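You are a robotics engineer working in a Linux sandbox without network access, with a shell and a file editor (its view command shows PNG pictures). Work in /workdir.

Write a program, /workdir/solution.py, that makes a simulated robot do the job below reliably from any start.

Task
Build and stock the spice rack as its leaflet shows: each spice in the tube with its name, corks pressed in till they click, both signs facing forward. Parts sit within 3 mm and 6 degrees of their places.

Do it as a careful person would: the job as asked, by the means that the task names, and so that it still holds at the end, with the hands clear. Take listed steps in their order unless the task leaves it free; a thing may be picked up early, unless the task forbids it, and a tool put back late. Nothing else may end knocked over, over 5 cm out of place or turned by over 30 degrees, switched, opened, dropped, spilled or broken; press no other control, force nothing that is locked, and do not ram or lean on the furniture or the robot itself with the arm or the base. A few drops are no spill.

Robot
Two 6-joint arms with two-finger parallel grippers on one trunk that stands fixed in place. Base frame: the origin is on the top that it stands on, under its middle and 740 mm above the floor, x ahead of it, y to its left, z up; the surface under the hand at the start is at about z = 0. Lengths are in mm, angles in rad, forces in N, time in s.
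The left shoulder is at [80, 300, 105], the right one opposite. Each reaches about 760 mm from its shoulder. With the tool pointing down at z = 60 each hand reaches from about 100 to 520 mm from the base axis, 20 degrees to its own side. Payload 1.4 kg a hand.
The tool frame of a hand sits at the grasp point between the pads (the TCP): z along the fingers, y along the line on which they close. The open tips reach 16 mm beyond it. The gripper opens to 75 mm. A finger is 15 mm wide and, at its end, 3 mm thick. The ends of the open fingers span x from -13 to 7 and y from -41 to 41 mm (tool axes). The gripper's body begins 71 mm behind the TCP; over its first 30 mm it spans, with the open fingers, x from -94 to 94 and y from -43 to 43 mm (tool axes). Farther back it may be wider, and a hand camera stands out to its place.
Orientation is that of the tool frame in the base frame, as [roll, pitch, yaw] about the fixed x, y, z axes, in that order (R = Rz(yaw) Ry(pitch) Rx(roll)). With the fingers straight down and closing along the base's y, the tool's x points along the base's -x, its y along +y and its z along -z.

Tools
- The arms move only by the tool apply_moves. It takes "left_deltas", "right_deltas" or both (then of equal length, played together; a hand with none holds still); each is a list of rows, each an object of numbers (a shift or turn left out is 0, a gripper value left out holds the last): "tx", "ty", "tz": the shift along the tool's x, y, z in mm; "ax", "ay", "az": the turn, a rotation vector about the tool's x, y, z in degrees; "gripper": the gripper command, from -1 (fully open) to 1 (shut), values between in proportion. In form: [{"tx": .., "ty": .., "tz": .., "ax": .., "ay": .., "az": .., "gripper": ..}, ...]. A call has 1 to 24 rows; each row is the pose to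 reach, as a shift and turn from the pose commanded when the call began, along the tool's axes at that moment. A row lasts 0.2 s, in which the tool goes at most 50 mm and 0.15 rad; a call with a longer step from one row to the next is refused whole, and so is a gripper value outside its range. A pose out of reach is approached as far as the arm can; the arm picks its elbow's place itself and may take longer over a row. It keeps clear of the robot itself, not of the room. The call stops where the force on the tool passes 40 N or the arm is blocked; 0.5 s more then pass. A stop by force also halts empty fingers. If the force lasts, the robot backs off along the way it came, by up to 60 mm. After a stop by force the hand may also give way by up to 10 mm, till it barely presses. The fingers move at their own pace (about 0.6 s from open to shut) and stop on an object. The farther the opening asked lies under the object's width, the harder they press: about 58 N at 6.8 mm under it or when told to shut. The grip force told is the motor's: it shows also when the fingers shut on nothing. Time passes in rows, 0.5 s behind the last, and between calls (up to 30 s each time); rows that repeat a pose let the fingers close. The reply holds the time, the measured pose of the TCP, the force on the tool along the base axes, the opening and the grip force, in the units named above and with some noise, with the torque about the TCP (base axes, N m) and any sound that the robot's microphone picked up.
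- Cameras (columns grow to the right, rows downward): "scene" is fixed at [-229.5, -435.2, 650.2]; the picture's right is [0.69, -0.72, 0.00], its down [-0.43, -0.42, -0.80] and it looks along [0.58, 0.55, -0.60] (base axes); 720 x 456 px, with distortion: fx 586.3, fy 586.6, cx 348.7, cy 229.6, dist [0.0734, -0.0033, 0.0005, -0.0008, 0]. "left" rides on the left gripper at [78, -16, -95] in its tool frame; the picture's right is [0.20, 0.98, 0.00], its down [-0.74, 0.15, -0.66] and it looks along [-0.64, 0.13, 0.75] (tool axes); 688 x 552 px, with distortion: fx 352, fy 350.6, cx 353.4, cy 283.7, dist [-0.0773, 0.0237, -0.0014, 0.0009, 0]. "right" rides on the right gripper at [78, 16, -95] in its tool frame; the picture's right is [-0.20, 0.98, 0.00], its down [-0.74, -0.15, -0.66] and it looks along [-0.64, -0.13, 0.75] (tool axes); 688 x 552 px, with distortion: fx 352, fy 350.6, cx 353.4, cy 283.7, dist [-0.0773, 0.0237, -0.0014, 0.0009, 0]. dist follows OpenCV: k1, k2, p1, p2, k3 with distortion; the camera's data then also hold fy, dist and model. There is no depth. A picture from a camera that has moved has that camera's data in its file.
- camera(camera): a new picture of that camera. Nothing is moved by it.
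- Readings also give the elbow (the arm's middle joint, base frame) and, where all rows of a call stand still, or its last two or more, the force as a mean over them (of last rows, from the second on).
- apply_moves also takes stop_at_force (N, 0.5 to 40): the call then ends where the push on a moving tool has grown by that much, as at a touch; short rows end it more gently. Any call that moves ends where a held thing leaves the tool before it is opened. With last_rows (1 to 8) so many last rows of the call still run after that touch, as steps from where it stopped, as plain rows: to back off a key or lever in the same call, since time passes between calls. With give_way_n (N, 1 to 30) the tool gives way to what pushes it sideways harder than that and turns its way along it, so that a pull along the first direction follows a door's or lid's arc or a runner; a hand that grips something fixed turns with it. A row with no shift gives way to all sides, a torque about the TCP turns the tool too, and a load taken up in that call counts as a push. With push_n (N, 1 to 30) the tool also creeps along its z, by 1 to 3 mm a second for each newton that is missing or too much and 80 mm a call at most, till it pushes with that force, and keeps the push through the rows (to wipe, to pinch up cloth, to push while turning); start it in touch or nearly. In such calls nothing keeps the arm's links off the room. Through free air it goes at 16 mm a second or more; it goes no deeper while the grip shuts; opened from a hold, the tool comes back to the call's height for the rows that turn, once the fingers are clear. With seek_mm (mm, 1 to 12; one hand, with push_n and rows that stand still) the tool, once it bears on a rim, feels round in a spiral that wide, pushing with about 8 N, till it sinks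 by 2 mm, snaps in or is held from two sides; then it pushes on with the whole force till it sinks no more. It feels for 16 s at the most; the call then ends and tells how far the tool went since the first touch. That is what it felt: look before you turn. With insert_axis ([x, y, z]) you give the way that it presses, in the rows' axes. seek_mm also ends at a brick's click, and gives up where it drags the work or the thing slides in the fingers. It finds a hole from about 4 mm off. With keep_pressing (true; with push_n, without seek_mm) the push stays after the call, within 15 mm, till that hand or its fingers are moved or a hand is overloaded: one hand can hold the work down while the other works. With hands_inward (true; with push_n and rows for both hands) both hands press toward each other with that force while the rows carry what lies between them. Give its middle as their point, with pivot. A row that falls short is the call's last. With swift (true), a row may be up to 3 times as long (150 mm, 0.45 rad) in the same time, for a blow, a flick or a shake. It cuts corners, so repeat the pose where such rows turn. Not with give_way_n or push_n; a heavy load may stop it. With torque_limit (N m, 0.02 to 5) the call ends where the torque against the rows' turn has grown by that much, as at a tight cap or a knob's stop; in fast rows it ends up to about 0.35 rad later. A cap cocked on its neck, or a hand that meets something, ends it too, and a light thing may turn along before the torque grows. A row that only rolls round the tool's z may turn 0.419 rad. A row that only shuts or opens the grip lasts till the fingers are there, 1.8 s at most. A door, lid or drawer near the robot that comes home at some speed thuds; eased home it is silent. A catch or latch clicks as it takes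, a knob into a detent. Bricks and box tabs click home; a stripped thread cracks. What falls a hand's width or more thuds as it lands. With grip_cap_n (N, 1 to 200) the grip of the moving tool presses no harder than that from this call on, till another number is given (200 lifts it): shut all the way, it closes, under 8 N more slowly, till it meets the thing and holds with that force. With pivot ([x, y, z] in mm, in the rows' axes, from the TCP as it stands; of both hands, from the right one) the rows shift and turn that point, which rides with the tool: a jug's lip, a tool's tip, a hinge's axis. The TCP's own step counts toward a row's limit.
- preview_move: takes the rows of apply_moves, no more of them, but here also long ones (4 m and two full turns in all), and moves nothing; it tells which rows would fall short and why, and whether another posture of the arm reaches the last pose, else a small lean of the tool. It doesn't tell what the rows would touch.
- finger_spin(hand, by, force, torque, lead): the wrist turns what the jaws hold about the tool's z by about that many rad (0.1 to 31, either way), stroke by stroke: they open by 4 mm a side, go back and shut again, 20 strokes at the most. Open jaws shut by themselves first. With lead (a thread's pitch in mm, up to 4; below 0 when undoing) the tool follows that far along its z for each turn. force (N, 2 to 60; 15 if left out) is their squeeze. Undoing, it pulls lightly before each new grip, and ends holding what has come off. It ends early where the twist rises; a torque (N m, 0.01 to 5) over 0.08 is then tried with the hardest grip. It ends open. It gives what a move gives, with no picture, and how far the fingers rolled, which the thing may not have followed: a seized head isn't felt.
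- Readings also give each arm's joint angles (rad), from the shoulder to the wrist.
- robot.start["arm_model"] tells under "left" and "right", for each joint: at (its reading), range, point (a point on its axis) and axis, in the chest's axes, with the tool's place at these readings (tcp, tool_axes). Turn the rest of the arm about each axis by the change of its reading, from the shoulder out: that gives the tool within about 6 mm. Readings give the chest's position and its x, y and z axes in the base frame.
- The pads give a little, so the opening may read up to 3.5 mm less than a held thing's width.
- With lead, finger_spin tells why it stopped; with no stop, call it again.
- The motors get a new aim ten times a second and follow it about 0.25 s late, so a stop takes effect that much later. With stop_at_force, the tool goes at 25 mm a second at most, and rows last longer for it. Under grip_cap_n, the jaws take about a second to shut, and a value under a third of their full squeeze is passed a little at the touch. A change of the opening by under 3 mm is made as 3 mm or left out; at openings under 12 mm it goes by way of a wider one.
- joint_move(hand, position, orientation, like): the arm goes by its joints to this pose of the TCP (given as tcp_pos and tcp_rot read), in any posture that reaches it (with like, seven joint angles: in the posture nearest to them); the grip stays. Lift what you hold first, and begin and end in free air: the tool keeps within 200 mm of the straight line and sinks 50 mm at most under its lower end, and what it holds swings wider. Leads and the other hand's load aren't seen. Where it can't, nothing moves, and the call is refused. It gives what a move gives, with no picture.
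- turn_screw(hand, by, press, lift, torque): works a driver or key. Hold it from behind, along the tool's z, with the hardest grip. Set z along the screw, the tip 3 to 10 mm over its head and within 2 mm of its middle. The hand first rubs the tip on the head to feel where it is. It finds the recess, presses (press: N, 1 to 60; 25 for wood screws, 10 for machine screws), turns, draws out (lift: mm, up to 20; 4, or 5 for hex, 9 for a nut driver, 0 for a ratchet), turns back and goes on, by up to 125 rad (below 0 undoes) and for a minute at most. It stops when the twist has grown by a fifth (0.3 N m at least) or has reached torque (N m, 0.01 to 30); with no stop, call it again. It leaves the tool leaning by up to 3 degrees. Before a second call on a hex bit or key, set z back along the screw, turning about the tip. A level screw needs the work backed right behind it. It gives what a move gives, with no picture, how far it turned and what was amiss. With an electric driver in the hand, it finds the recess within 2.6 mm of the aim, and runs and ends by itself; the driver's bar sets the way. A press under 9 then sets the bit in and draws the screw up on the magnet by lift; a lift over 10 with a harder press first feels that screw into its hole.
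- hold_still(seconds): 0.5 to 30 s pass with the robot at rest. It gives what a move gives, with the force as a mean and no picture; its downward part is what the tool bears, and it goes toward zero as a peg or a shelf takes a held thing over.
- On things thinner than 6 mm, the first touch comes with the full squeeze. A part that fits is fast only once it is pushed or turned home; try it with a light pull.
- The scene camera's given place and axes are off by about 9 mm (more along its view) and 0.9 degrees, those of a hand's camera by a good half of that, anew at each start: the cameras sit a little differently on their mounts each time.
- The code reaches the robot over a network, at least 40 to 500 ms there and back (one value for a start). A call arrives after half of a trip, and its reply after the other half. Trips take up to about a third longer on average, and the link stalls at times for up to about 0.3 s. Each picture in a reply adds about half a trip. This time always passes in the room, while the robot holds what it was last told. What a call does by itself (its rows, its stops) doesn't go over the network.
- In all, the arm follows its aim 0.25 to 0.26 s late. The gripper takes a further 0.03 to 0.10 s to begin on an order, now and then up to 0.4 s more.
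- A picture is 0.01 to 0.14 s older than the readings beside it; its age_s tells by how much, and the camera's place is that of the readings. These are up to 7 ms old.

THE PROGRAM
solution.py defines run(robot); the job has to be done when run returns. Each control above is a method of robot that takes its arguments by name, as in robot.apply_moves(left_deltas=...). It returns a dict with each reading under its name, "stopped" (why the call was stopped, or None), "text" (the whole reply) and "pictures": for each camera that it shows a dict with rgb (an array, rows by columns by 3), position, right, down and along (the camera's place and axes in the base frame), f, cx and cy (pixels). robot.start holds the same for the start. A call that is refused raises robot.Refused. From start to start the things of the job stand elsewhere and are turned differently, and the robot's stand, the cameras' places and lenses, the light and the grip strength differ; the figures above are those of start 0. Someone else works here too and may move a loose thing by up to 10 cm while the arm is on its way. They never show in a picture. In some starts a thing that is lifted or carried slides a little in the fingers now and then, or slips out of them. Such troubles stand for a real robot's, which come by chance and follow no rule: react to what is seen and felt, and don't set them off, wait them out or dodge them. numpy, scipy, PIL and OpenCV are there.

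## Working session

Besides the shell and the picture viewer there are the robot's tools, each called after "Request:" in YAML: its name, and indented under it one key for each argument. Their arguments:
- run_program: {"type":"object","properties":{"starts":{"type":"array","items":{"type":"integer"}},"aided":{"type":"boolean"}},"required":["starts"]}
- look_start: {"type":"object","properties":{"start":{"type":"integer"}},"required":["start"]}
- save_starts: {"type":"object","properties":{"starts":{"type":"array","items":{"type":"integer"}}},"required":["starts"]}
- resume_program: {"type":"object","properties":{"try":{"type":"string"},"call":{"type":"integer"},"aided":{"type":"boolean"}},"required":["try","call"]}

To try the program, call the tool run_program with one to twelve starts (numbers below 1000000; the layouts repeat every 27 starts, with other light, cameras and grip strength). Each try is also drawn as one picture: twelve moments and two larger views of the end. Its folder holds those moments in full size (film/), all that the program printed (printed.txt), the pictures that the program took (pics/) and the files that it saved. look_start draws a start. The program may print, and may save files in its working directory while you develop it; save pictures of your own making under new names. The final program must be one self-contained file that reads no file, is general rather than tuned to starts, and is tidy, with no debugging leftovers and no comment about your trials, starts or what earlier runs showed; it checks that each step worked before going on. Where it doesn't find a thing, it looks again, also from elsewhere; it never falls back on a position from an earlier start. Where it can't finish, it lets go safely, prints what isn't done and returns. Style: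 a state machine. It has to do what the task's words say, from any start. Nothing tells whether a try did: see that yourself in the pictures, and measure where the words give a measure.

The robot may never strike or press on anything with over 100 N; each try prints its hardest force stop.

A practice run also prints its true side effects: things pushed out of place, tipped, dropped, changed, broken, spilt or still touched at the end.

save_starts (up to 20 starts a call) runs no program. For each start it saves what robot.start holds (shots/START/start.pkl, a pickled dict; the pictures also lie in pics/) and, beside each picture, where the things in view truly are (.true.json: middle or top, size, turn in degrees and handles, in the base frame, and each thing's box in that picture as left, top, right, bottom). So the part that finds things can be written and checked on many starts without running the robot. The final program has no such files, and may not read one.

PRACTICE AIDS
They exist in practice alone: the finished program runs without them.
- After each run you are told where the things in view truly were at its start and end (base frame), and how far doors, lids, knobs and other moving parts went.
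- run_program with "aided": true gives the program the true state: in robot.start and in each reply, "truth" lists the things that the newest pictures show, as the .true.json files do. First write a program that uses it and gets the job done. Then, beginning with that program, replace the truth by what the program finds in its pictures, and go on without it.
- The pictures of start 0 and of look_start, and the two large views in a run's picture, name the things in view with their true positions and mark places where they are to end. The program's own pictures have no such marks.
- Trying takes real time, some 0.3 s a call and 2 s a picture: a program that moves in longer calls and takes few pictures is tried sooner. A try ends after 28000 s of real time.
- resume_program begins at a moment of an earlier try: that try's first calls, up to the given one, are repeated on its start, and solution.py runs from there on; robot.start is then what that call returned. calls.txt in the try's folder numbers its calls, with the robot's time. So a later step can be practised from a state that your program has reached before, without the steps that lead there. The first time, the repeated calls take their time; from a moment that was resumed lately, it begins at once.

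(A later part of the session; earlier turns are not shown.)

```bash
cd /workdir; cat lib/60_parts.py lib/65_find.py
```

```text
# ---------------------------------------------------------------------------------------------
# The parts of the job
# ---------------------------------------------------------------------------------------------

STANDING = np.eye(4)


@dataclass(eq=False)
class Grip:
    """A way to hold a part: the tool's pose in the part's frame. With a skew, the pads aren't square to the part yet."""
    shape: Shape
    tool: np.ndarray
    width: float
    opening: float
    cost: float
    give: float = 4.5
    exit_angles: tuple = (0, 30, -30, 60, -60, 85, -85)
    skew: np.ndarray = None

    def fits(self, gap):
        """Whether the shut fingers stand as far apart as they would on the part."""
        return self.holds(gap) and self.width - self.give < gap < self.width + 2.5

    def holds(self, gap):
        """Whether there is anything between the shut fingers."""
        return gap > min(self.width / 3, 4)

    def as_taken(self, tool):
        """The grip that comes of shutting at this pose: the pads centre the part and square it up."""
        x, _, z, _, tilt, _ = untwist(inv(self.tool) @ tool)
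        square = self.tool if self.skew is None else inv(self.skew) @ self.tool
        return replace(self, tool=square @ twist([x, 0, z, 0, tilt, 0]), skew=None)

    def exits(self):
        """The straight moves that take the fingers off the part, in tool axes."""
        found = []
        for way in (rot_y(angle * DEG) @ -Z for angle in self.exit_angles):
            for distance in range(40, 125, 5):
                tool = self.tool @ pose(None, distance * way)
                if palm_clearance(self.shape, tool) < 8:
                    break
                if self.shape.distance(apply(tool, np.vstack(FINGER_PIECES[:2]))).min() > 10:
                    found.append(distance * way)
                    break
        return found


def make_grip(shape, point, heading, tilt, width, cost, floor=-math.inf, play=9.0, depth=14.0):
    """A grip on a point that lies so deep between the fingers, which reach no lower than floor."""
    R = rot_z(heading * DEG) @ rot_y(math.pi - tilt * DEG)
    T = pose(R, point - R @ [-2, 0, 16 - depth])
    T[2, 3] += max(0.0, floor - apply(T, FINGER_PIECES[0])[:, 2].min())
    return Grip(shape, T, width, min(OPEN, width + 2 * play), cost)


def leaning_grips(shape, point, heading, tilts, best_tilt, width, **options):
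    return [make_grip(shape, point, heading, tilt, width, abs(tilt - best_tilt) / 25, **options) for tilt in tilts]


def fallen(shape):
    """The pose of a thing that has fallen over about its y."""
    return pose(rot_y(90 * DEG), (-shape.height / 2, 0, shape.solids[0].half[0]))


def fallen_grips(shape, height, width):
    """Grips on a fallen thing at so far from its foot. Those that lean towards its top can stand it up again."""
    rest = fallen(shape)
    grips = (make_grip(shape, apply(rest, height * Z), heading, tilt * side, width, 2.5 + abs(tilt - 28) / 25, 0, depth=8)
             for (heading, side), tilt in itertools.product(((0, -1), (180, 1)), range(0, 43, 7)))
    return [replace(grip, tool=inv(rest) @ grip.tool) for grip in grips]


def palm_clearance(shape, tool):
    """How near the palm comes to a part between the fingers."""
    return shape.distance(apply(tool, PALM_SECTION)).min()


def header_grips():
    """Grips by the faces, from above or from a side, each with the fingers as far in as the palm allows."""
    grips = []
    for heading, tilt, off in itertools.product((0, 180), range(-60, 101, 10), (0, 15, 30)):
        places = ((side * off, 0, z) for z in range(95, 165, 5) for side in (1, -1))
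        tried = (make_grip(HEADER, p, heading, tilt, 3, off / 15 + abs(tilt) / 40, play=11) for p in places)
        grips += itertools.islice((grip for grip in tried if palm_clearance(HEADER, grip.tool) > 10), 1)
    return grips


@dataclass(eq=False)
class Kind:
    """How a sort of part is handled."""
    shape: Shape
    grips: list
    turns: int                      # in how many turns about its z it looks alike
    entry: float = 0.0              # how far over its seat it meets the rim
    pushes: tuple = ()              # the forces that are tried to seat it
    drop: float = 0.0               # how far over its seat it is let go
    squeeze: float = 200.0          # the most that it bears
    rests: tuple = (STANDING,)      # the poses in which it can stay on the table
    reversible: bool = False        # whether its two ends are alike
    leans: tuple = (0.0,)           # how it may lean on its way into a slot or out of one
    cant: float = 0.0               # by how much one corner is lowered to find a slot
    sweep: float = 0.0              # how far that corner is moved to find the slot's end
    doubt: float = 4.0              # how far over its seat it may seem to be when it is home
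    likeness: float = 0.4           # the least share of its edges that a close look has to show
    tint_play: float = 0.35         # how far off its tint may look

    def alike(self, T):
        poses = [T @ pose(rot_z(2 * math.pi * k / self.turns)) for k in range(self.turns)]
        if self.reversible and abs(T[2, 2]) < 0.7:
            poses += [P @ pose(rot_x(math.pi), self.shape.height * Z) for P in poses]
        return poses


def rolling_kind(shape, grips, height, **options):
    """The kind of a round part, which is taken so far from its foot if it has fallen over."""
    return Kind(shape, grips + fallen_grips(shape, height, grips[0].width), 24, rests=(STANDING, fallen(shape)), **options)


def stick_kind(shape):
    floor = shape.height - 20
    grips = leaning_grips(shape, (floor + 12) * Z, 0, range(0, 71, 7), 20, 12, floor=floor, play=11)
    return rolling_kind(shape, grips, floor + 9, entry=101, drop=105 - floor, reversible=True)


def cork_grips():
    """Grips on the cap. To get at a cork by the arm's own foot, some take it farther out, leaning back or sideways too."""
    grips = {tilt: make_grip(CORK, (4.5 * (tilt < -10), 0, 19), 0, tilt, 30, abs(tilt - 14) / 25, 11.5, depth=7)
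             for tilt in range(-42, 50, 7)}
    skews = [pose(rot_x(angle * DEG), 19 * (Z - rot_x(angle * DEG) @ Z)) for angle in (-11, 11)]
    return [*grips.values(), *(replace(grips[tilt], tool=skew @ grips[tilt].tool, cost=3.5, skew=skew)
                               for tilt in (-21, -35) for skew in skews)]


def rail_grips():
    """Grips across the rail, best at its middle."""
    return [make_grip(RAIL, (x, 0, 6), 0, tilt, 48, abs(tilt - 5) / 25 + abs(x) / 13, 2, play=11, depth=7)
            for x in (0, -22, 22, -44, 44) for tilt in range(-42, 43, 7)]


def base_grips():
    """Grips on a wall between two sockets, with a finger in each."""
    grips = (make_grip(BASE, (x, side * (tilt / 6 - 2.5), 15), 90 * side, tilt, 33, abs(tilt) / 10, 12.5, play=7, depth=2)
             for x, side, tilt in itertools.product((-26, 26), (-1, 1), (-8, 0, 8)))
    return [replace(grip, give=11, exit_angles=(0,)) for grip in grips]


BASE_KIND = Kind(BASE, base_grips(), 1, likeness=0.55)
UPRIGHT_KIND = Kind(UPRIGHT, leaning_grips(UPRIGHT, 48 * Z, 90, range(0, 50, 7), 20, 12, floor=20, play=10)
                    + fallen_grips(UPRIGHT, 49, 46), 2, 11, (12,), rests=(STANDING, fallen(UPRIGHT)), reversible=True)
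RAIL_KIND = Kind(RAIL, rail_grips(), 2, 12, (12,), likeness=0.6)
TUBE_KIND = rolling_kind(TUBE, leaning_grips(TUBE, 91 * Z, 0, range(-42, 71, 7), 20, 28, floor=77), 90,
                         entry=72, pushes=(5,), tint_play=0.55)
CORK_KIND = rolling_kind(CORK, cork_grips(), 18, entry=10.5, pushes=(12, 20, 26, 32), tint_play=0.2)
BARK_KIND, PODS_KIND, STALK_KIND = map(stick_kind, (BARK, PODS, STALK))
PRICE_KIND = Kind(PRICE, leaning_grips(PRICE, (0, -5, 31), 90, range(40, 61, 5), 50, 60, floor=18), 1, 12, (3,),
                  squeeze=10, rests=(), cant=6 * DEG, sweep=2)
HEADER_KIND = Kind(HEADER, header_grips(), 1, 12, (4,), rests=(), leans=(0.0, 5 * DEG, -5 * DEG),
                   cant=6 * DEG, sweep=5, doubt=6)


@dataclass(eq=False)
class Thing:
    name: str
    shape: Shape
    T: np.ndarray = None
    last_pose: np.ndarray = None
    last_place: np.ndarray = None

    def middle(self):
        return apply(self.T, self.shape.middle)

    def holds(self, T):
        """Whether a thing at that pose has its foot in this one."""
        return self.T is not None and self.shape.distance(apply(inv(self.T), T[:3, 3])) < 0

    def lose(self):
        self.last_place, self.last_pose, self.T = self.middle(), self.T, None


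class Part(Thing):
    """A part of the kit. Its seat is given in the frame of the base, and its host is the part that it goes into.

    It is handled once the fingers have been at it, put in once they have seated it, and fitted once they have let go.
    """

    def __init__(self, name, kind, step, tint, seat=ORIGIN, host=None):
        super().__init__(name, kind.shape)
        self.kind, self.step, self.tint, self.host = kind, step, np.array(tint), host
        self.seat = pose(None, seat)
        self.handled = self.put_in = self.fitted = False

    def expects(self, sighting):
        """How much a sighting gains or loses by how likely it is that the lost part is there, and lies that way."""
        if self.last_place is None:
            return 0.0
        fell = not stands_upright(sighting.T) and not self.handled
        return np.interp(norm((sighting.middle - self.last_place)[:2]), (120, 300), (0.08, -0.08)) - 0.1 * fell


class Stand(Thing):
    """A block in which parts wait. It has places for them by their steps."""

    def __init__(self, name, shape, places):
        super().__init__(name, shape)
        self.places = places


def kit():
    """The parts, with their steps in the leaflet and their tints."""
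    base = Part("rack base", BASE_KIND, 1, (-0.54, -0.94))
    uprights = [Part(f"{side} upright", UPRIGHT_KIND, 2, (-0.50, -1.01), (x, 0, 11), base)
                for side, x in (("left", -MORTISE_X), ("right", MORTISE_X))]
    rail = Part("top rail", RAIL_KIND, 3, (-0.39, -0.76), (0, 0, 70), base)
    bands = {"red": (-0.64, -1.01), "blue": (0.03, 0.21), "green": (0.08, -0.47)}
    tubes = [Part(f"{colour} tube", TUBE_KIND, 4, tint, (x, 0, 10), rail) for (colour, tint), x in zip(bands.items(), SOCKET_X)]
    sticks = (("cinnamon", BARK_KIND, (-0.51, -0.97)), ("vanilla", PODS_KIND, (-0.29, -0.69)), ("lemongrass", STALK_KIND, (-0.11, -0.76)))
    spices = [Part(name, kind, 5, tint, tube.seat[:3, 3] + 4 * Z, tube) for (name, kind, tint), tube in zip(sticks, tubes)]
    corks = [Part(f"cork of the {tube.name}", CORK_KIND, 6, (-0.31, -0.76), tube.seat[:3, 3] + 94.5 * Z, tube) for tube in tubes]
    signs = [Part("price sign", PRICE_KIND, 7, (-0.28, -0.90), (0, -SLOT_Y, 10), base),
             Part("header sign", HEADER_KIND, 7.5, (-0.17, -0.42), (0, SLOT_Y, 10), base)]
    return [base, *uprights, rail, *tubes, *spices, *corks, *signs]


def stands():
    return [Stand("card stand", CARD_STAND, {2: [(-28, -5, 6), (28, -5, 6)], 7: [(0, -72, 5)], 7.5: [(0, 69, 5)]}),
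            Stand("filling stand", FILLING_STAND, {step: [(x, y, 5) for y in (-90, 0, 90)] for step, x in ((4, -30), (5, 30))})]

# ---------------------------------------------------------------------------------------------
# Finding things
# ---------------------------------------------------------------------------------------------

CELL = 2.5


class Overview:
    """What a set of pictures shows of a patch of the table, in level layers."""

    def __init__(self, pictures, low, high):
        self.pictures = pictures
        self.low = np.array(low, float)
        self.xy = np.stack(np.meshgrid(*(np.arange(a, b, CELL) for a, b in zip(low, high))), -1).astype(np.float32)
        self.layers = {}

    def views(self, z):
        """Each picture laid on the level at that height, with a weight for each cell."""
        points = self.points(z)
        for picture in self.pictures:
            uv = picture.project(points).astype(np.float32)
            weight = picture.shows(uv) * np.clip(2.5 - norm(points - picture.T[:3, 3]) / 300, 0, 1)
            if weight.any():
                soft = cv2.GaussianBlur(picture.rgb, (0, 0), 1.1).astype(np.float32)
                yield cv2.remap(soft, uv, None, cv2.INTER_LINEAR), cv2.erode(weight.astype(np.float32), None)

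    def edges(self, z):
        """For each orientation, how well the pictures agree on an edge at that height, in hundredths."""
        if z not in self.layers:
            total, count = np.zeros((ORIENTATIONS, *self.xy.shape[:2]), np.float32), 0.5
            for image, weight in self.views(z):
                total += edge_maps(image, 0.05) * weight
                count = count + weight
            self.layers[z] = np.rint([e - cv2.GaussianBlur(e, (0, 0), 3) for e in 100 * total / count]).astype(np.int8)
        return self.layers[z]

    def points(self, z):
        return np.dstack([self.xy, np.full(self.xy.shape[:2], z, np.float32)])

    def likeness(self, z):
        """How alike the pictures' patterns are at that height."""
        total = squares = weights = pairs = 0
        for image, weight in self.views(z):
            pattern = cv2.log(image + 20)
            pattern -= cv2.GaussianBlur(pattern, (0, 0), 2)
            power = cv2.transform(pattern * pattern, np.ones((1, 3)))
            gain = weight / np.sqrt(cv2.GaussianBlur(power, (0, 0), 2) + 0.04 ** 2)
            total, squares = total + pattern * gain[..., None], squares + power * gain ** 2
            weights, pairs = weights + weight, pairs + 2 * weights * weight
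        return cv2.GaussianBlur(((total ** 2).sum(2) - squares) / (pairs + 6), (0, 0), 1.5)

    def heights(self):
        """The height of whatever stands on the table, where it is clear; elsewhere zero."""
        levels = np.arange(0, 151, 6, dtype=np.uint8)
        likeness = np.array([self.likeness(z) for z in levels])
        height = levels[likeness.argmax(0)]
        even = cv2.absdiff(height, cv2.medianBlur(height, 5)) <= 6
        patches, _ = ndimage.label(even & (height > 6) & (likeness.max(0) > np.maximum(0.27, likeness[0] + 0.1)))
        return height * ((patches > 0) & (np.bincount(patches.ravel())[patches] >= 30))

    def coloured(self):
        """Where most pictures show something that is more strongly coloured than the table."""
        views = [(np.ptp(np.log(image + 20), axis=2), weight > 0) for image, weight in self.views(0)]
        usual = np.median(np.concatenate([depth[seen] for depth, seen in views]))
        return sum(((depth > usual + 0.25) - 0.6) * seen for depth, seen in views) > 0

    def matches(self, edges, turns, count, known):
        """The best places for level edge samples that known things leave free, as scores and poses on the table."""
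        edges = edges[np.abs(edges[:, 5]) < 0.4]
        edges = edges[::len(edges) // 150 + 1]
        reach = norm(edges[:, :2]).max()
        pad = int(reach / CELL) + 2
        heights = 3 * np.rint(edges[:, 2] / 3)
        layers = {z: np.pad(self.edges(z), ((0, 0), (pad, pad), (pad, pad))) for z in set(heights)}
        h, w = self.xy.shape[:2]
        best, best_angle = np.zeros((h, w), np.int16), np.zeros((h, w))
        for angle in np.arange(0, 2 * math.pi / turns, 1.4 * CELL / reach):
            cells = np.rint(edges[:, :3] @ rot_z(angle).T / CELL).astype(int) + pad
            ks = np.rint((np.arctan2(edges[:, 4], edges[:, 3]) + angle) * ORIENTATIONS / math.pi).astype(int) % ORIENTATIONS
            score = np.zeros_like(best)
            for (i, j, _), k, z in zip(cells, ks, heights):
                score += layers[z][k, j:j + h, i:i + w]
            best_angle[score > best] = angle
            best = np.maximum(best, score)
        peaks = np.argwhere((best == ndimage.maximum_filter(best, 9)) & (best > 0))
        for thing in known:
            peaks = peaks[thing.shape.distance(apply(inv(thing.T), self.points(5)[tuple(peaks.T)])) > 7]
        peaks = peaks[np.argsort(-best[tuple(peaks.T)])[:count]]
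        return [(int(best[j, i]), pose(rot_z(best_angle[j, i]), (*self.xy[j, i], 0))) for j, i in peaks]


def best_views(pictures, shape, T, others, count=6):
    """The pictures of one hand that show most of a thing, and from nearest."""
    points = apply(T, shape.cloud[::len(shape.cloud) // 30 + 1])
    near = [p for p in pictures if p.shows(p.project(points)).any()]
    worth = {p: in_sight(p, points, others).mean() ** 2 / norm(p.T[:3, 3] - points.mean(0)) for p in near}
    good = sorted((p for p in near if worth[p] > 0.2 * max(worth.values())), key=worth.get, reverse=True)
    return max(([p for p in good if p.hand == hand][:count] for hand in SIDE), key=lambda ps: sum(map(worth.get, ps[:3])))


def tint_at(pictures, shape, T, others, points=None):
    """The median colour of a thing's skin, as the logarithms of green and of blue over red."""
    points = shape.skin if points is None else points
    colours = [np.ones((1, 3))]
    for p in pictures:
        near_side = apply(T, points[~shape.blocks(apply(inv(T), p.T[:3, 3]), points, -0.05)])
        colours.append(sample(p.smooth(), p.project(near_side[in_sight(p, near_side, others)])))
    colour = np.log(np.vstack(colours) + 8)
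    return np.median(colour[:, 1:] - colour[:, :1], 0)


@dataclass
class Sighting:
    T: np.ndarray
    middle: np.ndarray
    support: float
    in_view: bool
    tint: np.ndarray


def distinct(sightings):
    """The best sighting of each thing, the clearest first."""
    best = sorted(sightings, key=lambda seen: -seen.support)
    return [seen for n, seen in enumerate(best) if all(norm(seen.middle - other.middle) > 25 for other in best[:n])]


def stands_upright(T):
    return abs(T[2, 2]) > 0.99


def examine(pictures, shape, T, others, reach=3.0, rise=0.7):
    """Fits a thing that rests within about reach of a pose, and about rise of its height."""
    views = best_views(pictures, shape, T, others)
    level = pose(None, apply(T, shape.middle))
    turning = 0 if shape.round and stands_upright(T) else reach / shape.radius
    T, fit = locate(views, shape, T, np.array([reach, reach, rise, 0, 0, turning]), others, (6, 3), level)
    support = fit.support * min(1.0, fit.count / 60)
    return Sighting(T, apply(T, shape.middle), support, fit.count >= 60, tint_at(views, shape, T, others))


def from_above(shape, rest):
    """The edge samples of a thing at rest, as seen from high over it."""
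    edges = shape.outline(apply(inv(rest), 1e4 * Z + X))
    return np.c_[apply(rest, edges[:, :3]), edges[:, 3:] @ rest[:3, :3].T]


def find_leaflets(points, known):
    """The leaflets that lean back behind the work, as slabs through the features of their print."""
    points = points[(points[:, 2] > 25) & (norm(points[:, :2]) < 1100)]
    for thing in known:
        points = points[thing.shape.distance(apply(inv(thing.T), points)) > 15]
    slabs = []
    while (plane := best_plane(points, unit([-1, 0, 0.6]), 17 * DEG, 1.5)) is not None:
        off = np.abs(points @ plane[:3] - plane[3])
        on, points = points[off < 2.5], points[off > 4]
        side = unit(np.cross(Z, plane[:3]))
        frame = pose(np.c_[side, -plane[:3], np.cross(plane[:3], side)], X * plane[3] / plane[0])
        on = apply(inv(frame), on)
        on = on[np.argsort(on[:, 0])]
        for run in np.split(on, np.flatnonzero(np.diff(on[:, 0]) > 90) + 1):
            if len(run) >= 15 and np.ptp(run[:, 2]) > 60:
                slab = box(np.ptp(run[:, 0]) + 90, 12, 0, max(run[:, 2].max() + 50, 330), run[[0, -1], 0].mean(), 5)
                slabs.append(Thing("leaflet", Shape([slab]), frame))
    return slabs


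class Clutter:
    """Whatever else stands on the table, as a field of distances. It serves in place of a shape.

    Thin tops don't show in the heights, so the room over anything counts as tight.
    """
    STEP = 2 * CELL

    def __init__(self, low, heights):
        heights = ndimage.maximum_filter(heights, 3)[::2, ::2].T
        self.low = np.r_[low, 0]
        levels = np.arange(0, 221, self.STEP)
        free = (heights[:, :, None] == 0) | (heights[:, :, None] + 3 < levels)
        free[0, 0, 0] = False
        beside = ndimage.distance_transform_edt(free[:, :, 0])[:, :, None] * self.STEP
        over = np.hypot(np.maximum(beside - 15, 0), np.maximum(levels - 140, 0))
        self.field = np.minimum(ndimage.distance_transform_edt(free) * self.STEP, 10 + over).astype(np.float32)
        self.middle = self.low + self.STEP * np.array(free.shape) / 2
        self.radius = norm(self.middle - self.low)

    def distance(self, points):
        cells = np.clip((points - self.low) / self.STEP + 0.5, 0, np.array(self.field.shape) - 1).astype(int)
        return self.field[tuple(np.moveaxis(cells, -1, 0))]

    def hides(self, eye, points):
        return np.any([self.distance(points + share * (eye - points)) == 0 for share in np.linspace(0.08, 0.7, 12)], 0)
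```

```bash
cd /workdir; cat lib/75_bench.py
```

```text
# ---------------------------------------------------------------------------------------------
# The bench and what is on it
# ---------------------------------------------------------------------------------------------

TABLE_LOW, TABLE_HIGH = (-20, -480), (680, 800)
TABLE_POINTS = grid(*(np.arange(a + 15, b, 25) for a, b in zip(TABLE_LOW, TABLE_HIGH)), [15])
LABEL = grid(np.arange(-18, 19, 6), [-46.5], [6, 8, 14, 16])
HALF_TURN = pose(rot_z(math.pi))
SIGN_SPREAD = np.array([1, 0.4, 0.7, 0.5 * DEG, 0.4 * DEG, 0.4 * DEG])
SIGN_LEANS = np.linspace(-4.5, 4.5, 11) * DEG
RACK_SPREADS = ((2.5, 2.5, 1.5, 0.3, 0.3, 0.4), (7, 7, 2, 0.3, 0.3, 2))


def assembly(placed):
    """One shape out of several, each given with its place."""
    solids = [Solid(s.centre + at, s.half, s.round) for shape, at in placed for s in shape.solids]
    return Shape(solids, [shape.edges + np.r_[at, 0, 0, 0] for shape, at in placed])


def level_spreads(shape, T, reaches):
    """The spreads for a thing that rests on the level, within about each of the reaches of a pose."""
    turning = 0 if shape.round and stands_upright(T) else 1 / shape.radius / DEG
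    return [(reach, reach, min(reach, 2.5), 0.5, 0.5, reach * turning) for reach in reaches]


def farthest_shift(shape, A, B):
    return norm(apply(A, shape.cloud) - apply(B, shape.cloud)).max()


@dataclass
class Verdict:
    miss: float
    on_base: np.ndarray


class Bench:
    """What is known about the things on the table. The pose of a thing that hasn't been found is None.

    An arm sees the rack a little differently from each posture. The poses of the rack's parts follow the
    latest look, while rack is the level pose of the base that every look starts from.
    """

    def __init__(self):
        self.parts = kit()
        self.base, self.rail = self.step(1) + self.step(3)
        self.stands = stands()
        self.scenery = list(fixtures())
        self.clutter = []
        self.rack = None
        self.unseen = np.ones(len(TABLE_POINTS))
        self.empty_places = []

    def step(self, number):
        return [part for part in self.parts if part.step == number]

    def things(self, *but):
        return [thing for thing in (*self.parts, *self.stands, *self.scenery) if thing.T is not None and thing not in but]

    def obstacles(self, *but):
        """The things, and what is better kept clear of as well: clutter, a lost part's last pose, the tall sign's sway."""
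        parts = [part for part in self.parts if part not in but]
        ghosts = [Thing(part.name, part.shape, part.last_pose) for part in parts if part.T is None and part.last_pose is not None]
        halos = [Thing(part.name, HEADER_HALO, part.T) for part in parts if part.T is not None and part.shape is HEADER]
        return self.things(*but) + self.clutter + ghosts + halos

    def seat(self, part):
        return self.base.T @ part.seat

    def is_seated(self, part):
        return norm((part.T - self.seat(part))[:3, 3]) < 3

    def ends(self, part):
        """Where a part is, and where it has to go."""
        return np.array([part.middle(), apply(self.rack @ part.seat, part.shape.middle)])

    def centre(self):
        """The middle of the work."""
        return np.mean([300 * X] + [part.middle() for part in self.parts if part.T is not None], 0)

    def over_seat(self, part, point):
        return bool(part.host and part.host.fitted) and point is not None and norm((point - self.seat(part)[:3, 3])[:2]) < 20

    def frame(self):
        """The wooden parts of the rack, as far as it is built."""
        return [part for part in self.parts if part is self.base or part.fitted and part.step <= 3]

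    def outline(self, holder, landmarks=()):
        """The shape by which the rack or a stand is known."""
        if holder is self.base:
            return assembly([(part.shape, part.seat[:3, 3]) for part in (*self.frame(), *landmarks)])
        flat = [(part.shape, at) for step, places in holder.places.items() for part, at in zip(self.step(step), places)
                if not (part.fitted or part.shape.round)]
        return assembly([(holder.shape, ORIGIN), *flat])

    def contents(self, holder):
        """The parts that are in the rack or in a stand."""
        if holder is self.base:
            return [part for part in self.parts[1:] if part.fitted]
        return [part for part in self.parts if part.T is not None and holder.holds(part.T)]

    def move(self, holder, T):
        """Takes it that the rack or a stand is at a pose, with all that is in it."""
        for part in self.contents(holder):
            part.T = T @ (part.seat if part.fitted else inv(holder.T) @ part.T)
        holder.T = T

    def fix_rack(self):
        """Lets later looks start from where the rack was seen last."""
        T = self.base.T
        self.rack = pose(rot_z(math.atan2(T[1, 0], T[0, 0])), T[:3, 3] * [1, 1, 0])
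        self.move(self.base, self.rack)

    # Finding things anywhere

    def learn(self, pictures):
        """Calibrates the arms from pictures of the whole table, and finds what stands on it."""
        bundle = Bundle(pictures)
        bundle.solve((30, 20, 10, 6, 3, 2, 1, 0.7))
        bundle.mark_table()
        bundle.solve((3, 1.5, 0.7))
        overview = Overview(pictures, TABLE_LOW, TABLE_HIGH)
        self.find_holders(overview, 0.3)
        self.find(self.rail, overview, 0.3)
        flat = [thing for thing in (self.base, self.rail, *self.stands) if thing.T is not None]
        bundle.solve((3, 3, 2, 2, 1.5, 1, 1, 0.7, 0.7, 0.7), flat)
        overview = Overview(pictures, TABLE_LOW, TABLE_HIGH)
        self.find_holders(overview)
        for step in (7.5, 2, 7, 5):
            self.find(self.step(step)[0], overview)
        self.scenery += find_leaflets(bundle.points[bundle.sure()], self.things())
        for step in (3, 4, 6):
            self.find(self.step(step)[0], overview)
        self.map_clutter(overview)
        self.note_seen(pictures)

    def look_for(self, part, pictures, radius, keen):
        """Looks for a part within a radius of where it was. A keen look asks less of a likeness."""
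        overview = Overview(pictures, TABLE_LOW, TABLE_HIGH)
        self.note_seen(pictures)
        self.find_holders(overview, 0.3 if keen else 0.4)
        if part.last_place is not None and part is not self.base:
            low, high = (part.last_place[:2] + side * (radius + 60 + part.shape.radius) for side in (-1, 1))
            overview = Overview(pictures, np.maximum(low, TABLE_LOW), np.minimum(high, TABLE_HIGH))
        if part is not self.base:
            self.find(part, overview, 0.35 if keen else 0.45)

    def note_seen(self, pictures):
        for picture in pictures:
            self.unseen *= 1 - 0.5 * view_worth(picture, TABLE_POINTS, self.obstacles())
        for thing in self.things():
            self.unseen[thing.shape.distance(apply(inv(thing.T), TABLE_POINTS)) < 10] = 0

    def find_holders(self, overview, least=0.4):
        """Finds the rack and the stands. One that has been seen before can't have gone far."""
        for holder in (self.base, *self.stands):
            shape, others = self.outline(holder), self.things(holder, *self.contents(holder))
            needed = least
            if holder.T is not None:
                there = examine(overview.pictures, shape, holder.T, others)
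                if there.support > 0.5:
                    self.move(holder, there.T)
                if there.support > 0.5 or not there.in_view:
                    continue
                needed = max(least, there.support + 0.1)
            found = overview.matches(from_above(shape, STANDING), 2 if holder is self.base else 1, 3, others)
            seen = [(score, examine(overview.pictures, shape, T, others, rise=1.5)) for score, T in found
                    if holder.T is None or norm(T[:3, 3] - holder.T[:3, 3]) < 200]
            seen = [(score * sighting.support, sighting.T) for score, sighting in seen if sighting.support > needed]
            if seen:
                T = max(seen, key=lambda pair: pair[0])[1]
                self.move(holder, self.turned_right(T, overview.pictures) if holder is self.base else T)
        if self.base.T is not None:
            self.fix_rack()

    def turned_right(self, T, pictures):
        """Of the two like poses of the base, the one that has the labels in front. The middle label is blue."""
        if self.base.fitted:
            return max(T, T @ HALF_TURN, key=lambda T: T[:3, 0] @ self.rack[:3, 0])
        near = min(T, T @ HALF_TURN, key=lambda T: apply(T, LABEL)[:, 0].mean())
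        blue = [tint_at(pictures, BASE, near, self.things(self.base), LABEL + x * X)[1] for x in (0, SOCKET_X[0])]
        return near if blue[0] - blue[1] > 0.35 else near @ HALF_TURN

    def faces_forward(self):
        return self.base.T[0, 1] > 0

    def find(self, part, overview, least=0.45):
        """Looks for a part, and for the lost ones of its step: in the stands, in its seat, then on the table."""
        lost = [other for other in self.step(part.step) if other.T is None]
        kinds, others = list(dict.fromkeys(other.kind for other in lost)), self.things()

        def likely(kind, places, *reaches):
            seen = (examine(overview.pictures, kind.shape, T, others, *reaches) for T in places)
            seen = (replace(s, support=s.support + max(other.expects(s) for other in lost)) for s in seen)
            return [s for s in seen if s.support > least and self.misses_at(s.T) < 2
                    and min(norm(s.tint - other.tint) for other in lost) < kind.tint_play]

        places = [stand.T @ pose(None, at) for stand in self.stands if stand.T is not None for at in stand.places.get(part.step, ())]
        places = [T for T in places if all(norm((T - other.T)[:3, 3]) > 10 for other in others)]
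        seen = [s for kind in kinds for s in likely(kind, places, 1.5)]
        if part in lost and (part.put_in or self.over_seat(part, part.last_place)) and not part.kind.drop:
            seen += [s for s in likely(part.kind, [self.seat(part)], 1.5, 4) if s.support > (0.55 if part.put_in else 0.63)]
        for kind in kinds if len(distinct(seen)) < len(lost) or part.kind is TUBE_KIND else ():
            for rest in kind.rests if part.handled or least < 0.4 else kind.rests[:1]:
                turns = 999 if kind.shape.round and stands_upright(rest) else 2 if kind.reversible or kind.turns == 2 else 1
                seen += likely(kind, [T @ rest for _, T in overview.matches(from_above(kind.shape, rest), turns, 12, others)])
        self.assign(lost, distinct(seen)[:len(lost)])

    def miss(self, part):
        """Notes that a part isn't where it was taken to be."""
        self.empty_places.append(part.T[:3, 3])
        part.lose()

    def misses_at(self, T):
        return sum(norm(T[:3, 3] - place) < 15 for place in self.empty_places)

    def assign(self, parts, sightings):
        """Gives each sighting to the part whose tint it has."""
        choices = itertools.permutations(parts, len(sightings))
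        best = min(choices, key=lambda chosen: sum(norm(part.tint - seen.tint) ** 2 for part, seen in zip(chosen, sightings)))
        for part, seen in zip(best, sightings):
            part.T = seen.T

    def map_clutter(self, overview):
        heights = np.maximum(overview.heights(), 18 * overview.coloured())
        for thing in self.things():
            level = heights if thing.name == "leaflet" else np.minimum(heights, thing.middle()[2])
            margin = 45 if thing.name == "arm foot" else 20
            heights[thing.shape.distance(apply(inv(thing.T), np.dstack([overview.xy, level]))) < margin] = 0
        patches, _ = ndimage.label(heights)
        heights[np.bincount(patches.ravel())[patches] < 45] = 0
        self.clutter = [Thing("clutter", Clutter(overview.low, heights), np.eye(4))]

    # Looking closely

    def spot(self, picture, part, T, reaches):
        """The pose of a part that should be within about the reaches of T, or None if it isn't."""
        for holder in (self.base, *self.stands) if part.kind.cant else ():
            if holder.holds(T):
                return self.spot_sign(picture, part, holder, apply(inv(holder.T), T[:3, 3]))
        found, fit = locate_widely(picture, part.shape, T, level_spreads(part.shape, T, reaches), self.things(part),
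                                   pose(None, apply(T, part.shape.middle)))
        if fit.count < 25:
            return T
        return found if fit.support > part.kind.likeness and abs(found[2, 3] - T[2, 3]) < 10 else None

    def spot_sign(self, picture, sign, holder, foot):
        """A sign shows too little of itself from the side, so it is found by the block that it stands in."""
        held = self.locate_holder(picture, holder, apply(holder.T, foot), RACK_SPREADS[:1])
        upright = holder.T @ pose(None, foot)
        found, fit = self.locate_sign(picture, sign, upright)
        return found if fit.count >= 25 and fit.support > 0.45 else upright if held else None

    def locate_sign(self, picture, sign, T):
        """Fits a sign that stands in a slot at that pose, but for its lean."""
        fits = (locate([picture], sign.shape, T @ pose(rot_x(lean)), SIGN_SPREAD, self.things(sign)) for lean in SIGN_LEANS)
        return max(fits, key=lambda found: found[1].support * min(found[1].count, 50))

    def locate_holder(self, picture, holder, near, spreads, others=(), landmarks=()):
        """Fits the rack or a stand, most closely around a point. Returns False if the picture shows that it is gone."""
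        own = self.frame() if holder is self.base else [holder, *(part for part in self.contents(holder) if not part.shape.round)]
        others = [*self.things(*own, *landmarks), *others]
        T, fit = locate_widely(picture, self.outline(holder, landmarks), holder.T, spreads, others, pose(None, near))
        if fit.support > 0.4:
            self.move(holder, T)
        return fit.support > 0.4 or fit.count < 60

    def locate_rack(self, picture, near, others=()):
        """Fits the rack. Once it is stocked, its corks serve as landmarks where little of its frame is in view."""
        self.move(self.base, self.rack)
        corks = self.step(6)
        shown = visible_edges(picture, self.outline(self.base), self.rack, [*self.things(*self.frame()), *others])
        landmarks = corks if len(shown) < 100 and all(cork.fitted for cork in corks) else ()
        return self.locate_holder(picture, self.base, near, RACK_SPREADS, others, landmarks)

    def tube_sway(self, picture, tube, others):
        """How far the mouth of a tube in the rack is off its place."""
        spread = np.array([0.5, 0.5, 0.2, 0.8 * DEG, 0.8 * DEG, 0])
        T, fit = locate([picture], TUBE, tube.T, spread, [*self.things(tube), *others], (4, 2))
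        return (apply(T, TUBE.height * Z) - apply(tube.T, TUBE.height * Z)) * [1, 1, 0] * (fit.support > 0.3)

    def judge(self, parts, pictures):
        """For each fitted part that the pictures show: how far it is off its seat at best, and its pose on the base."""
        verdicts = {}
        for picture in pictures:
            self.locate_rack(picture, np.mean([part.middle() for part in parts], 0))
            for part in parts:
                loose = bool(part.kind.drop)
                spread = (3, 3, 1.5, 3, 3, 0) if loose else (1, 1, 2.5, 2.5, 1.5, 0)
                T, fit = (self.locate_sign(picture, part, part.T) if part.kind.cant
                          else locate_widely(picture, part.shape, part.T, [spread], self.things(part), part.T))
                miss = 0.0 if loose else norm(apply(T, part.shape.middle) - part.middle())
                there = fit.support > (0.25 if loose else 0.38 if part.kind.cant else 0.47)
                if fit.count >= (15 if loose else 35):
                    verdict = Verdict(miss if there else math.inf, inv(self.base.T) @ T)
                    verdicts[part] = min(verdict, verdicts.get(part, verdict), key=lambda verdict: verdict.miss)
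        return verdicts

    def site(self, part, T, things, rise=None):
        """The site of a part at a pose. The fingers may come close to the tube that it goes into."""
        if self.over_seat(part, T[:3, 3]) and part.host.shape is TUBE:
            things = [thing for thing in things if thing is not part.host]
        return Site(part, T, things, rise)

    def seat_site(self, part, things):
        """Where a part has to go. For the base that is where it lay, but turned to face forward."""
        kind = part.kind
        if part is self.base:
            return Site(part, max(self.rack, self.rack @ HALF_TURN, key=lambda T: T[0, 1]), things, 20)
        return self.site(part, shifted(self.seat(part), kind.drop * Z), things, kind.entry - kind.drop + HOVER)
```

```bash
cd /workdir; sed -n 1,330p lib/90_job.py
```

```text
# ---------------------------------------------------------------------------------------------
# The job
# ---------------------------------------------------------------------------------------------

SURVEY_POSES = {
    "left": ((85, 280, 200, 20, -90, 35), (80, 260, 200, 15, 10, 20), (45, 330, 210, 15, 80, 15), (25, 240, 200, 15, 0, 0),
             (45, 220, 240, 30, -100, 10), (10, 310, 240, 25, -110, 25), (-5, 300, 210, 15, -40, 15),
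             (-5, 200, 210, 18, 20, -15), (-30, 220, 200, 15, -20, 0), (-25, 320, 210, 25, -110, 35),
             (-45, 240, 220, 25, -110, 15), (-55, 260, 200, 15, -10, 10), (-40, 340, 200, 20, 40, -15),
             (-65, 170, 240, 35, 110, 0)),
    "right": ((-5, 240, 200, 15, -90, -5), (5, 300, 210, 15, -30, 15), (10, 210, 200, 15, 20, -15), (35, 220, 200, 15, -10, 0),
              (30, 230, 220, 30, 90, -25), (40, 330, 220, 25, 110, -35), (60, 270, 220, 35, 110, -35),
              (55, 260, 200, 15, 10, -10), (45, 340, 200, 20, -40, 15), (65, 170, 240, 35, -110, 0))}
SEARCH_RADII = (90, 160, 300, 600)
PECKS = ((0, 0), (-1, 0), (1, 0), (-2, 0), (2, 0), (0, 1), (0, -1), (-3, 0), (3, 0), (-1, 1), (1, -1), (-1, -1), (1, 1),
         (0, 2), (0, -2))
GRIP_SPREADS = ((2.5, 0.6, 1.2, 0.5, 0.7, 0.5), (5, 0.6, 5, 0.5, 7, 0.5), (12, 0.6, 12, 0.5, 20, 0.5))
HELD_SIGN_SPREAD = np.array([1.5, 0.6, 1.2, 0.5 * DEG, 0.7 * DEG, 0.5 * DEG])
TIPPING_PUSHES = (3.2, 3.8, 3.0, 4.4, 3.5, 2.6, 5.0, 4.0, 2.0, 3.2)
IN_PLACE = 2.8
MOST_TRIES = 9
MOST_TROUBLES = 40


class State(Enum):
    WAKE = auto()
    SURVEY = auto()
    SEARCH = auto()
    CHOOSE = auto()
    REACH = auto()
    GRASP = auto()
    REPLAN = auto()
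    CARRY = auto()
    AIM = auto()
    INSERT = auto()
    WITHDRAW = auto()
    PRESS = auto()
    BALANCE = auto()
    SET_DOWN = auto()
    REGRIP = auto()
    RELEASE = auto()
    CHECK = auto()
    INSPECT = auto()
    RECOVER = auto()
    GIVE_UP = auto()
    DONE = auto()


class Job:
    """The state machine. Each state is the method of its name, which returns the next state.

    One arm works at a time, while the other is parked. It moves part along legs; hold is the hold that it is
    making for or has, and way_back the pose to which it can draw back in a straight line. A part that is
    only put aside is to end far from the points away_from.
    """

    def __init__(self, robot):
        self.arms = [Arm(robot, hand) for hand in SIDE]
        self.bench = Bench()
        self.stage = State.WAKE
        self.part = self.wanted = self.hold = self.way_back = self.away_from = None
        self.legs = []
        self.carrying = False
        self.pecks = 0
        self.tries = Counter()
        self.searches = Counter()

    def run(self):
        state, troubles = State.WAKE, 0
        while state is not State.DONE:
            try:
                state = getattr(self, state.name.lower())()
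            except Exception as trouble:
                print(f"{state.name}: {trouble}")
                troubles += 1 if self.stage is State.CHOOSE else MOST_TROUBLES / 4
                state = State.RECOVER if troubles < MOST_TROUBLES else State.GIVE_UP

    # Getting about

    def load(self):
        return apply(inv(self.hold.grip.tool), self.part.shape.cloud) if self.carrying else None

    def way_to(self, q):
        arm, bench = self.arm, self.bench
        return route(arm, q, bench.obstacles(), self.load()) or route(arm, q, bench.things(), self.load())

    def travel(self, q, way=None):
        arm = self.arm
        way = way or self.way_to(q)
        if way is None:
            arm.shunned.append(q)
            raise Trouble(f"the {arm.hand} arm has no free way")
        self.way_back = None
        if not arm.anchored:
            arm.anchor()
        arm.follow(way)
        if np.abs(arm.q - q).max() > 6 * DEG:
            arm.barred.append(q)
            arm.anchor()
            raise Trouble(f"the {arm.hand} arm fell short")

    def use(self, arm):
        if arm is not self.arm:
            self.travel(parking(self.arm.hand))
            self.arm = arm

    def look_over(self, points, weights, count):
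        """New pictures from wherever the points can be seen best."""
        arms = [self.arm] if self.carrying else self.arms
        chosen = choose_lookouts(arms, points, weights, self.bench.obstacles(), count, self.load())
        pictures = []
        for arm, q in sorted(chosen, key=lambda option: option[0] is not self.arm):
            self.use(arm)
            if way := self.way_to(q):
                self.travel(q, way)
                pictures.append(arm.picture())
        return pictures

    def look_at(self, parts, count):
        points = np.vstack([apply(part.T, part.shape.edges[::8, :3]) for part in parts])
        return self.look_over(points, np.ones(len(points)), count)

    # Finding out where things are

    def wake(self):
        """Lifts the hands off the table, and finds how their cameras sit."""
        for arm in self.arms:
            if arm.T[2, 3] < 200:
                arm.rise()
            arm.anchor()
            for swing in (25, 0, 45):
                arm.follow([inverse(arm.hand, polar_pose(arm.hand, swing * SIDE[arm.hand], 250, 300, 65))])
                if arm.find_camera() > 0.6:
                    break
            arm.follow([parking(arm.hand)])
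        self.stage = State.SURVEY
        return State.SURVEY

    def survey(self):
        pictures = []
        for arm in self.arms:
            for numbers in SURVEY_POSES[arm.hand]:
                arm.follow([inverse(arm.hand, polar_pose(arm.hand, *numbers))])
                pictures.append(arm.picture())
            arm.follow([parking(arm.hand)])
        self.bench = Bench()
        self.bench.learn(pictures)
        self.stage = State.CHOOSE
        return State.CHOOSE

    def search(self):
        """Looks for a part, first near where it was last known to be, and each time farther afield."""
        bench, part, self.wanted = self.bench, self.wanted, None
        rounds, turn_in_round = divmod(self.searches[part], len(SEARCH_RADII))
        radius = SEARCH_RADII[turn_in_round]
        self.searches[part] += 1
        if part.last_place is None:
            weights = bench.unseen * np.exp(-(norm(TABLE_POINTS - bench.centre()) / 350) ** 2)
        else:
            weights = np.exp(-(norm((TABLE_POINTS - part.last_place)[:, :2]) / radius) ** 2)
        pictures = self.look_over(TABLE_POINTS, weights, 6)
        bench.look_for(part, pictures, radius, rounds > 0)
        print(f"{part.name}: {'not found' if part.T is None else 'found'}")
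        if part.put_in and (part.kind.drop and turn_in_round if part.T is None else bench.is_seated(part)):
            part.fitted, part.T = True, bench.seat(part)
        return State.REPLAN if self.carrying else State.CHOOSE

    # Deciding what to do next

    def choose(self):
        bench = self.bench
        if bench.base.T is not None and bench.faces_forward():
            bench.base.fitted = True
        waiting = [part for part in bench.parts if not part.fitted]
        if not waiting:
            return State.INSPECT
        due = [part for part in waiting if part.step == waiting[0].step]
        for part in waiting:
            if part.T is None and self.searches[part] < len(SEARCH_RADII) * (2 if part in due else 1):
                self.wanted = part
                return State.SEARCH
        due = [part for part in due if part.T is not None and self.tries[part] < MOST_TRIES]
        for part in sorted(due, key=lambda part: self.tries[part]):
            if self.begin(part):
                return State.REACH
        for part in due:
            self.tries[part] += 1
            if (other := self.blocker(part)) and self.begin(other, bench.ends(part)):
                return State.REACH
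        for part in due:
            if part is not bench.base and self.tries[part] > 2:
                bench.miss(part)
            elif part is not bench.base:
                part.lose()
        return State.CHOOSE if due else State.GIVE_UP

    def begin(self, part, away_from=None):
        """Plans a part's trip. Returns whether there is one."""
        self.part, self.away_from, self.legs = part, away_from, self.plan(part, away_from)
        self.tries[part] += bool(self.legs)
        return bool(self.legs)

    def plan(self, part, away_from=None, without=()):
        """The legs that take a part to its seat, or else to the table away from some points; or None."""
        bench = self.bench
        for things in (bench.obstacles(part, *without), bench.things(part, *without)):
            for _ in range(25):
                start = InHand(self.hold) if self.carrying else bench.site(part, part.T, things)
                if away_from is None:
                    legs = plan_trip(self.arms, part, start, bench.seat_site(part, things), things)
                else:
                    legs = plan_aside(self.arms, part, start, things, away_from)
                if legs is None:
                    break
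                if all(hold.allowed(hold.arm is self.arm) for leg in legs for hold in (leg.pick, leg.place) if hold.cost):
                    return legs
        return None

    def blocker(self, part):
        """A loose part that keeps this one from being taken or from being put in; or None."""
        loose = [other for other in self.bench.parts[1:]
                 if other is not part and other.T is not None and other.kind.rests and not other.fitted]
        loose.sort(key=lambda other: other.shape.distance(apply(inv(other.T), self.bench.ends(part))).min())
        return next((other for n, other in enumerate(loose[:5]) if self.plan(part, without=loose[:n + 1])), None)

    def replan(self):
        """Plans the rest of the trip for the part as it is held now."""
        self.tries[self.part] += 1 / 3
        if self.tries[self.part] > MOST_TRIES:
            return State.GIVE_UP
        self.legs = self.plan(self.part, self.away_from) or self.legs
        self.legs[0].place.grip = self.hold.grip
        return State.CARRY

    def off_plan(self):
        """Whether the part has slid in the fingers, or its place has moved, by more than the plan allows for."""
        planned = self.legs[0].place
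        slip = untwist(inv(planned.grip.tool) @ self.hold.grip.tool)
        return norm(slip[:3]) > 6 or norm(slip[3:]) > 4 * DEG or norm((planned.T - self.hold.T)[:2, 3]) > 10

    # Picking a part up

    def reach(self):
        """Brings the open hand near the part, and looks whether it is still there."""
        hold = self.hold = self.legs[0].pick
        self.use(hold.arm)
        self.arm.open_to(hold.grip.opening)
        self.travel(self.arm.angles(hold.outside()))
        self.aim_at_part((2.5, 5, 12))
        return State.GRASP

    def aim_at_part(self, reaches):
        """Moves the aim to where the part is. If it has been missed there before and found again, the fingers decide."""
        bench, part, hold = self.bench, self.part, self.hold
        T = bench.spot(self.arm.picture(), part, hold.T, reaches)
        if T is not None:
            moved = farthest_shift(part.shape, T, hold.T)
            part.T = hold.T = T
            if moved > 10:
                raise Trouble(f"the {part.name} has been moved")
        elif not bench.misses_at(hold.T):
            bench.miss(part)
            raise Trouble(f"the {part.name} isn't where it was")

    def grasp(self):
        """Puts the fingers round the part, and has a last look from there."""
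        arm, hold = self.arm, self.hold
        self.way_back = hold.outside()
        arm.slide(hold.outside())
        self.part.handled = True
        arm.slide(shifted(hold.tool(), 3 * unit(hold.back)))
        arm.settle(hold.tool(), tolerance=1.0)
        self.aim_at_part((1.5, 4))
        arm.settle(hold.tool(), tolerance=1.0)
        return self.take()

    def take(self):
        """Shuts the fingers on the part and lifts it out."""
        arm, hold, part = self.arm, self.hold, self.part
        arm.shut(part.kind.squeeze)
        if not hold.grip.fits(arm.gap):
            self.bench.miss(part)
            raise Trouble(f"the fingers missed the {part.name}")
        hold.grip = hold.grip.as_taken(inv(hold.T) @ arm.T)
        part.T = part.last_pose = None
        self.carrying, self.way_back, self.searches[part] = True, hold.tool(hold.rise), 0
        arm.slide(hold.tool(hold.rise), 0.15)
        self.look_at_grip()
        return State.CARRY

    def look_at_grip(self):
        """Makes sure that the part is in the hand, and finds how it sits there. Returns the picture."""
        arm, hold, part = self.arm, self.hold, self.part
        if not hold.grip.holds(arm.gap):
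            raise Trouble(f"the {part.name} has left the fingers")
        picture = arm.picture()
        T, fit = locate_widely(picture, part.shape, hold.part_pose(), GRIP_SPREADS, self.bench.things(), arm.T, (4, 2))
        if fit.support > 0.3:
            hold.grip = replace(hold.grip, tool=inv(T) @ arm.T)
        return picture

    # Putting it in its place

    def carry(self):
        self.hold = replace(self.legs[0].place, grip=self.hold.grip)
        if self.off_plan():
            return State.REPLAN
        self.travel(self.arm.angles(self.hold.tool(self.hold.rise)))
        self.pecks, self.arm.heard, self.part.put_in = 0, "", False
        return State.AIM if len(self.legs) == 1 and self.away_from is None and self.part.host else State.SET_DOWN

    def aim_at_seat(self):
        """Looks at the held part and at the rack together, and moves the aim to where the seat is.

        A spice is let go so high that the fingertips stay out of its tube. Returns the picture.
        """
        bench, hold, part = self.bench, self.hold, self.part
        picture = self.look_at_grip()
        load = Thing(part.name, part.shape, hold.part_pose())
        if not bench.locate_rack(picture, hold.T[:3, 3], [load]) and not self.searches[bench.base]:
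            self.wanted, bench.base.last_place = bench.base, bench.base.middle()
            raise Trouble("the rack isn't where it was")
        seat = min(part.kind.alike(bench.seat(part)), key=lambda T: norm(T[:3, :3] - hold.T[:3, :3]).sum())
        hold.T = shifted(seat, part.kind.drop * Z)
        if part.host.shape is TUBE:
            hold.T = shifted(hold.T, bench.tube_sway(picture, part.host, [load]))
        if part.kind.drop:
            tips = apply(hold.T @ hold.grip.tool, FINGER_PIECES[0])[:, 2].min()
```

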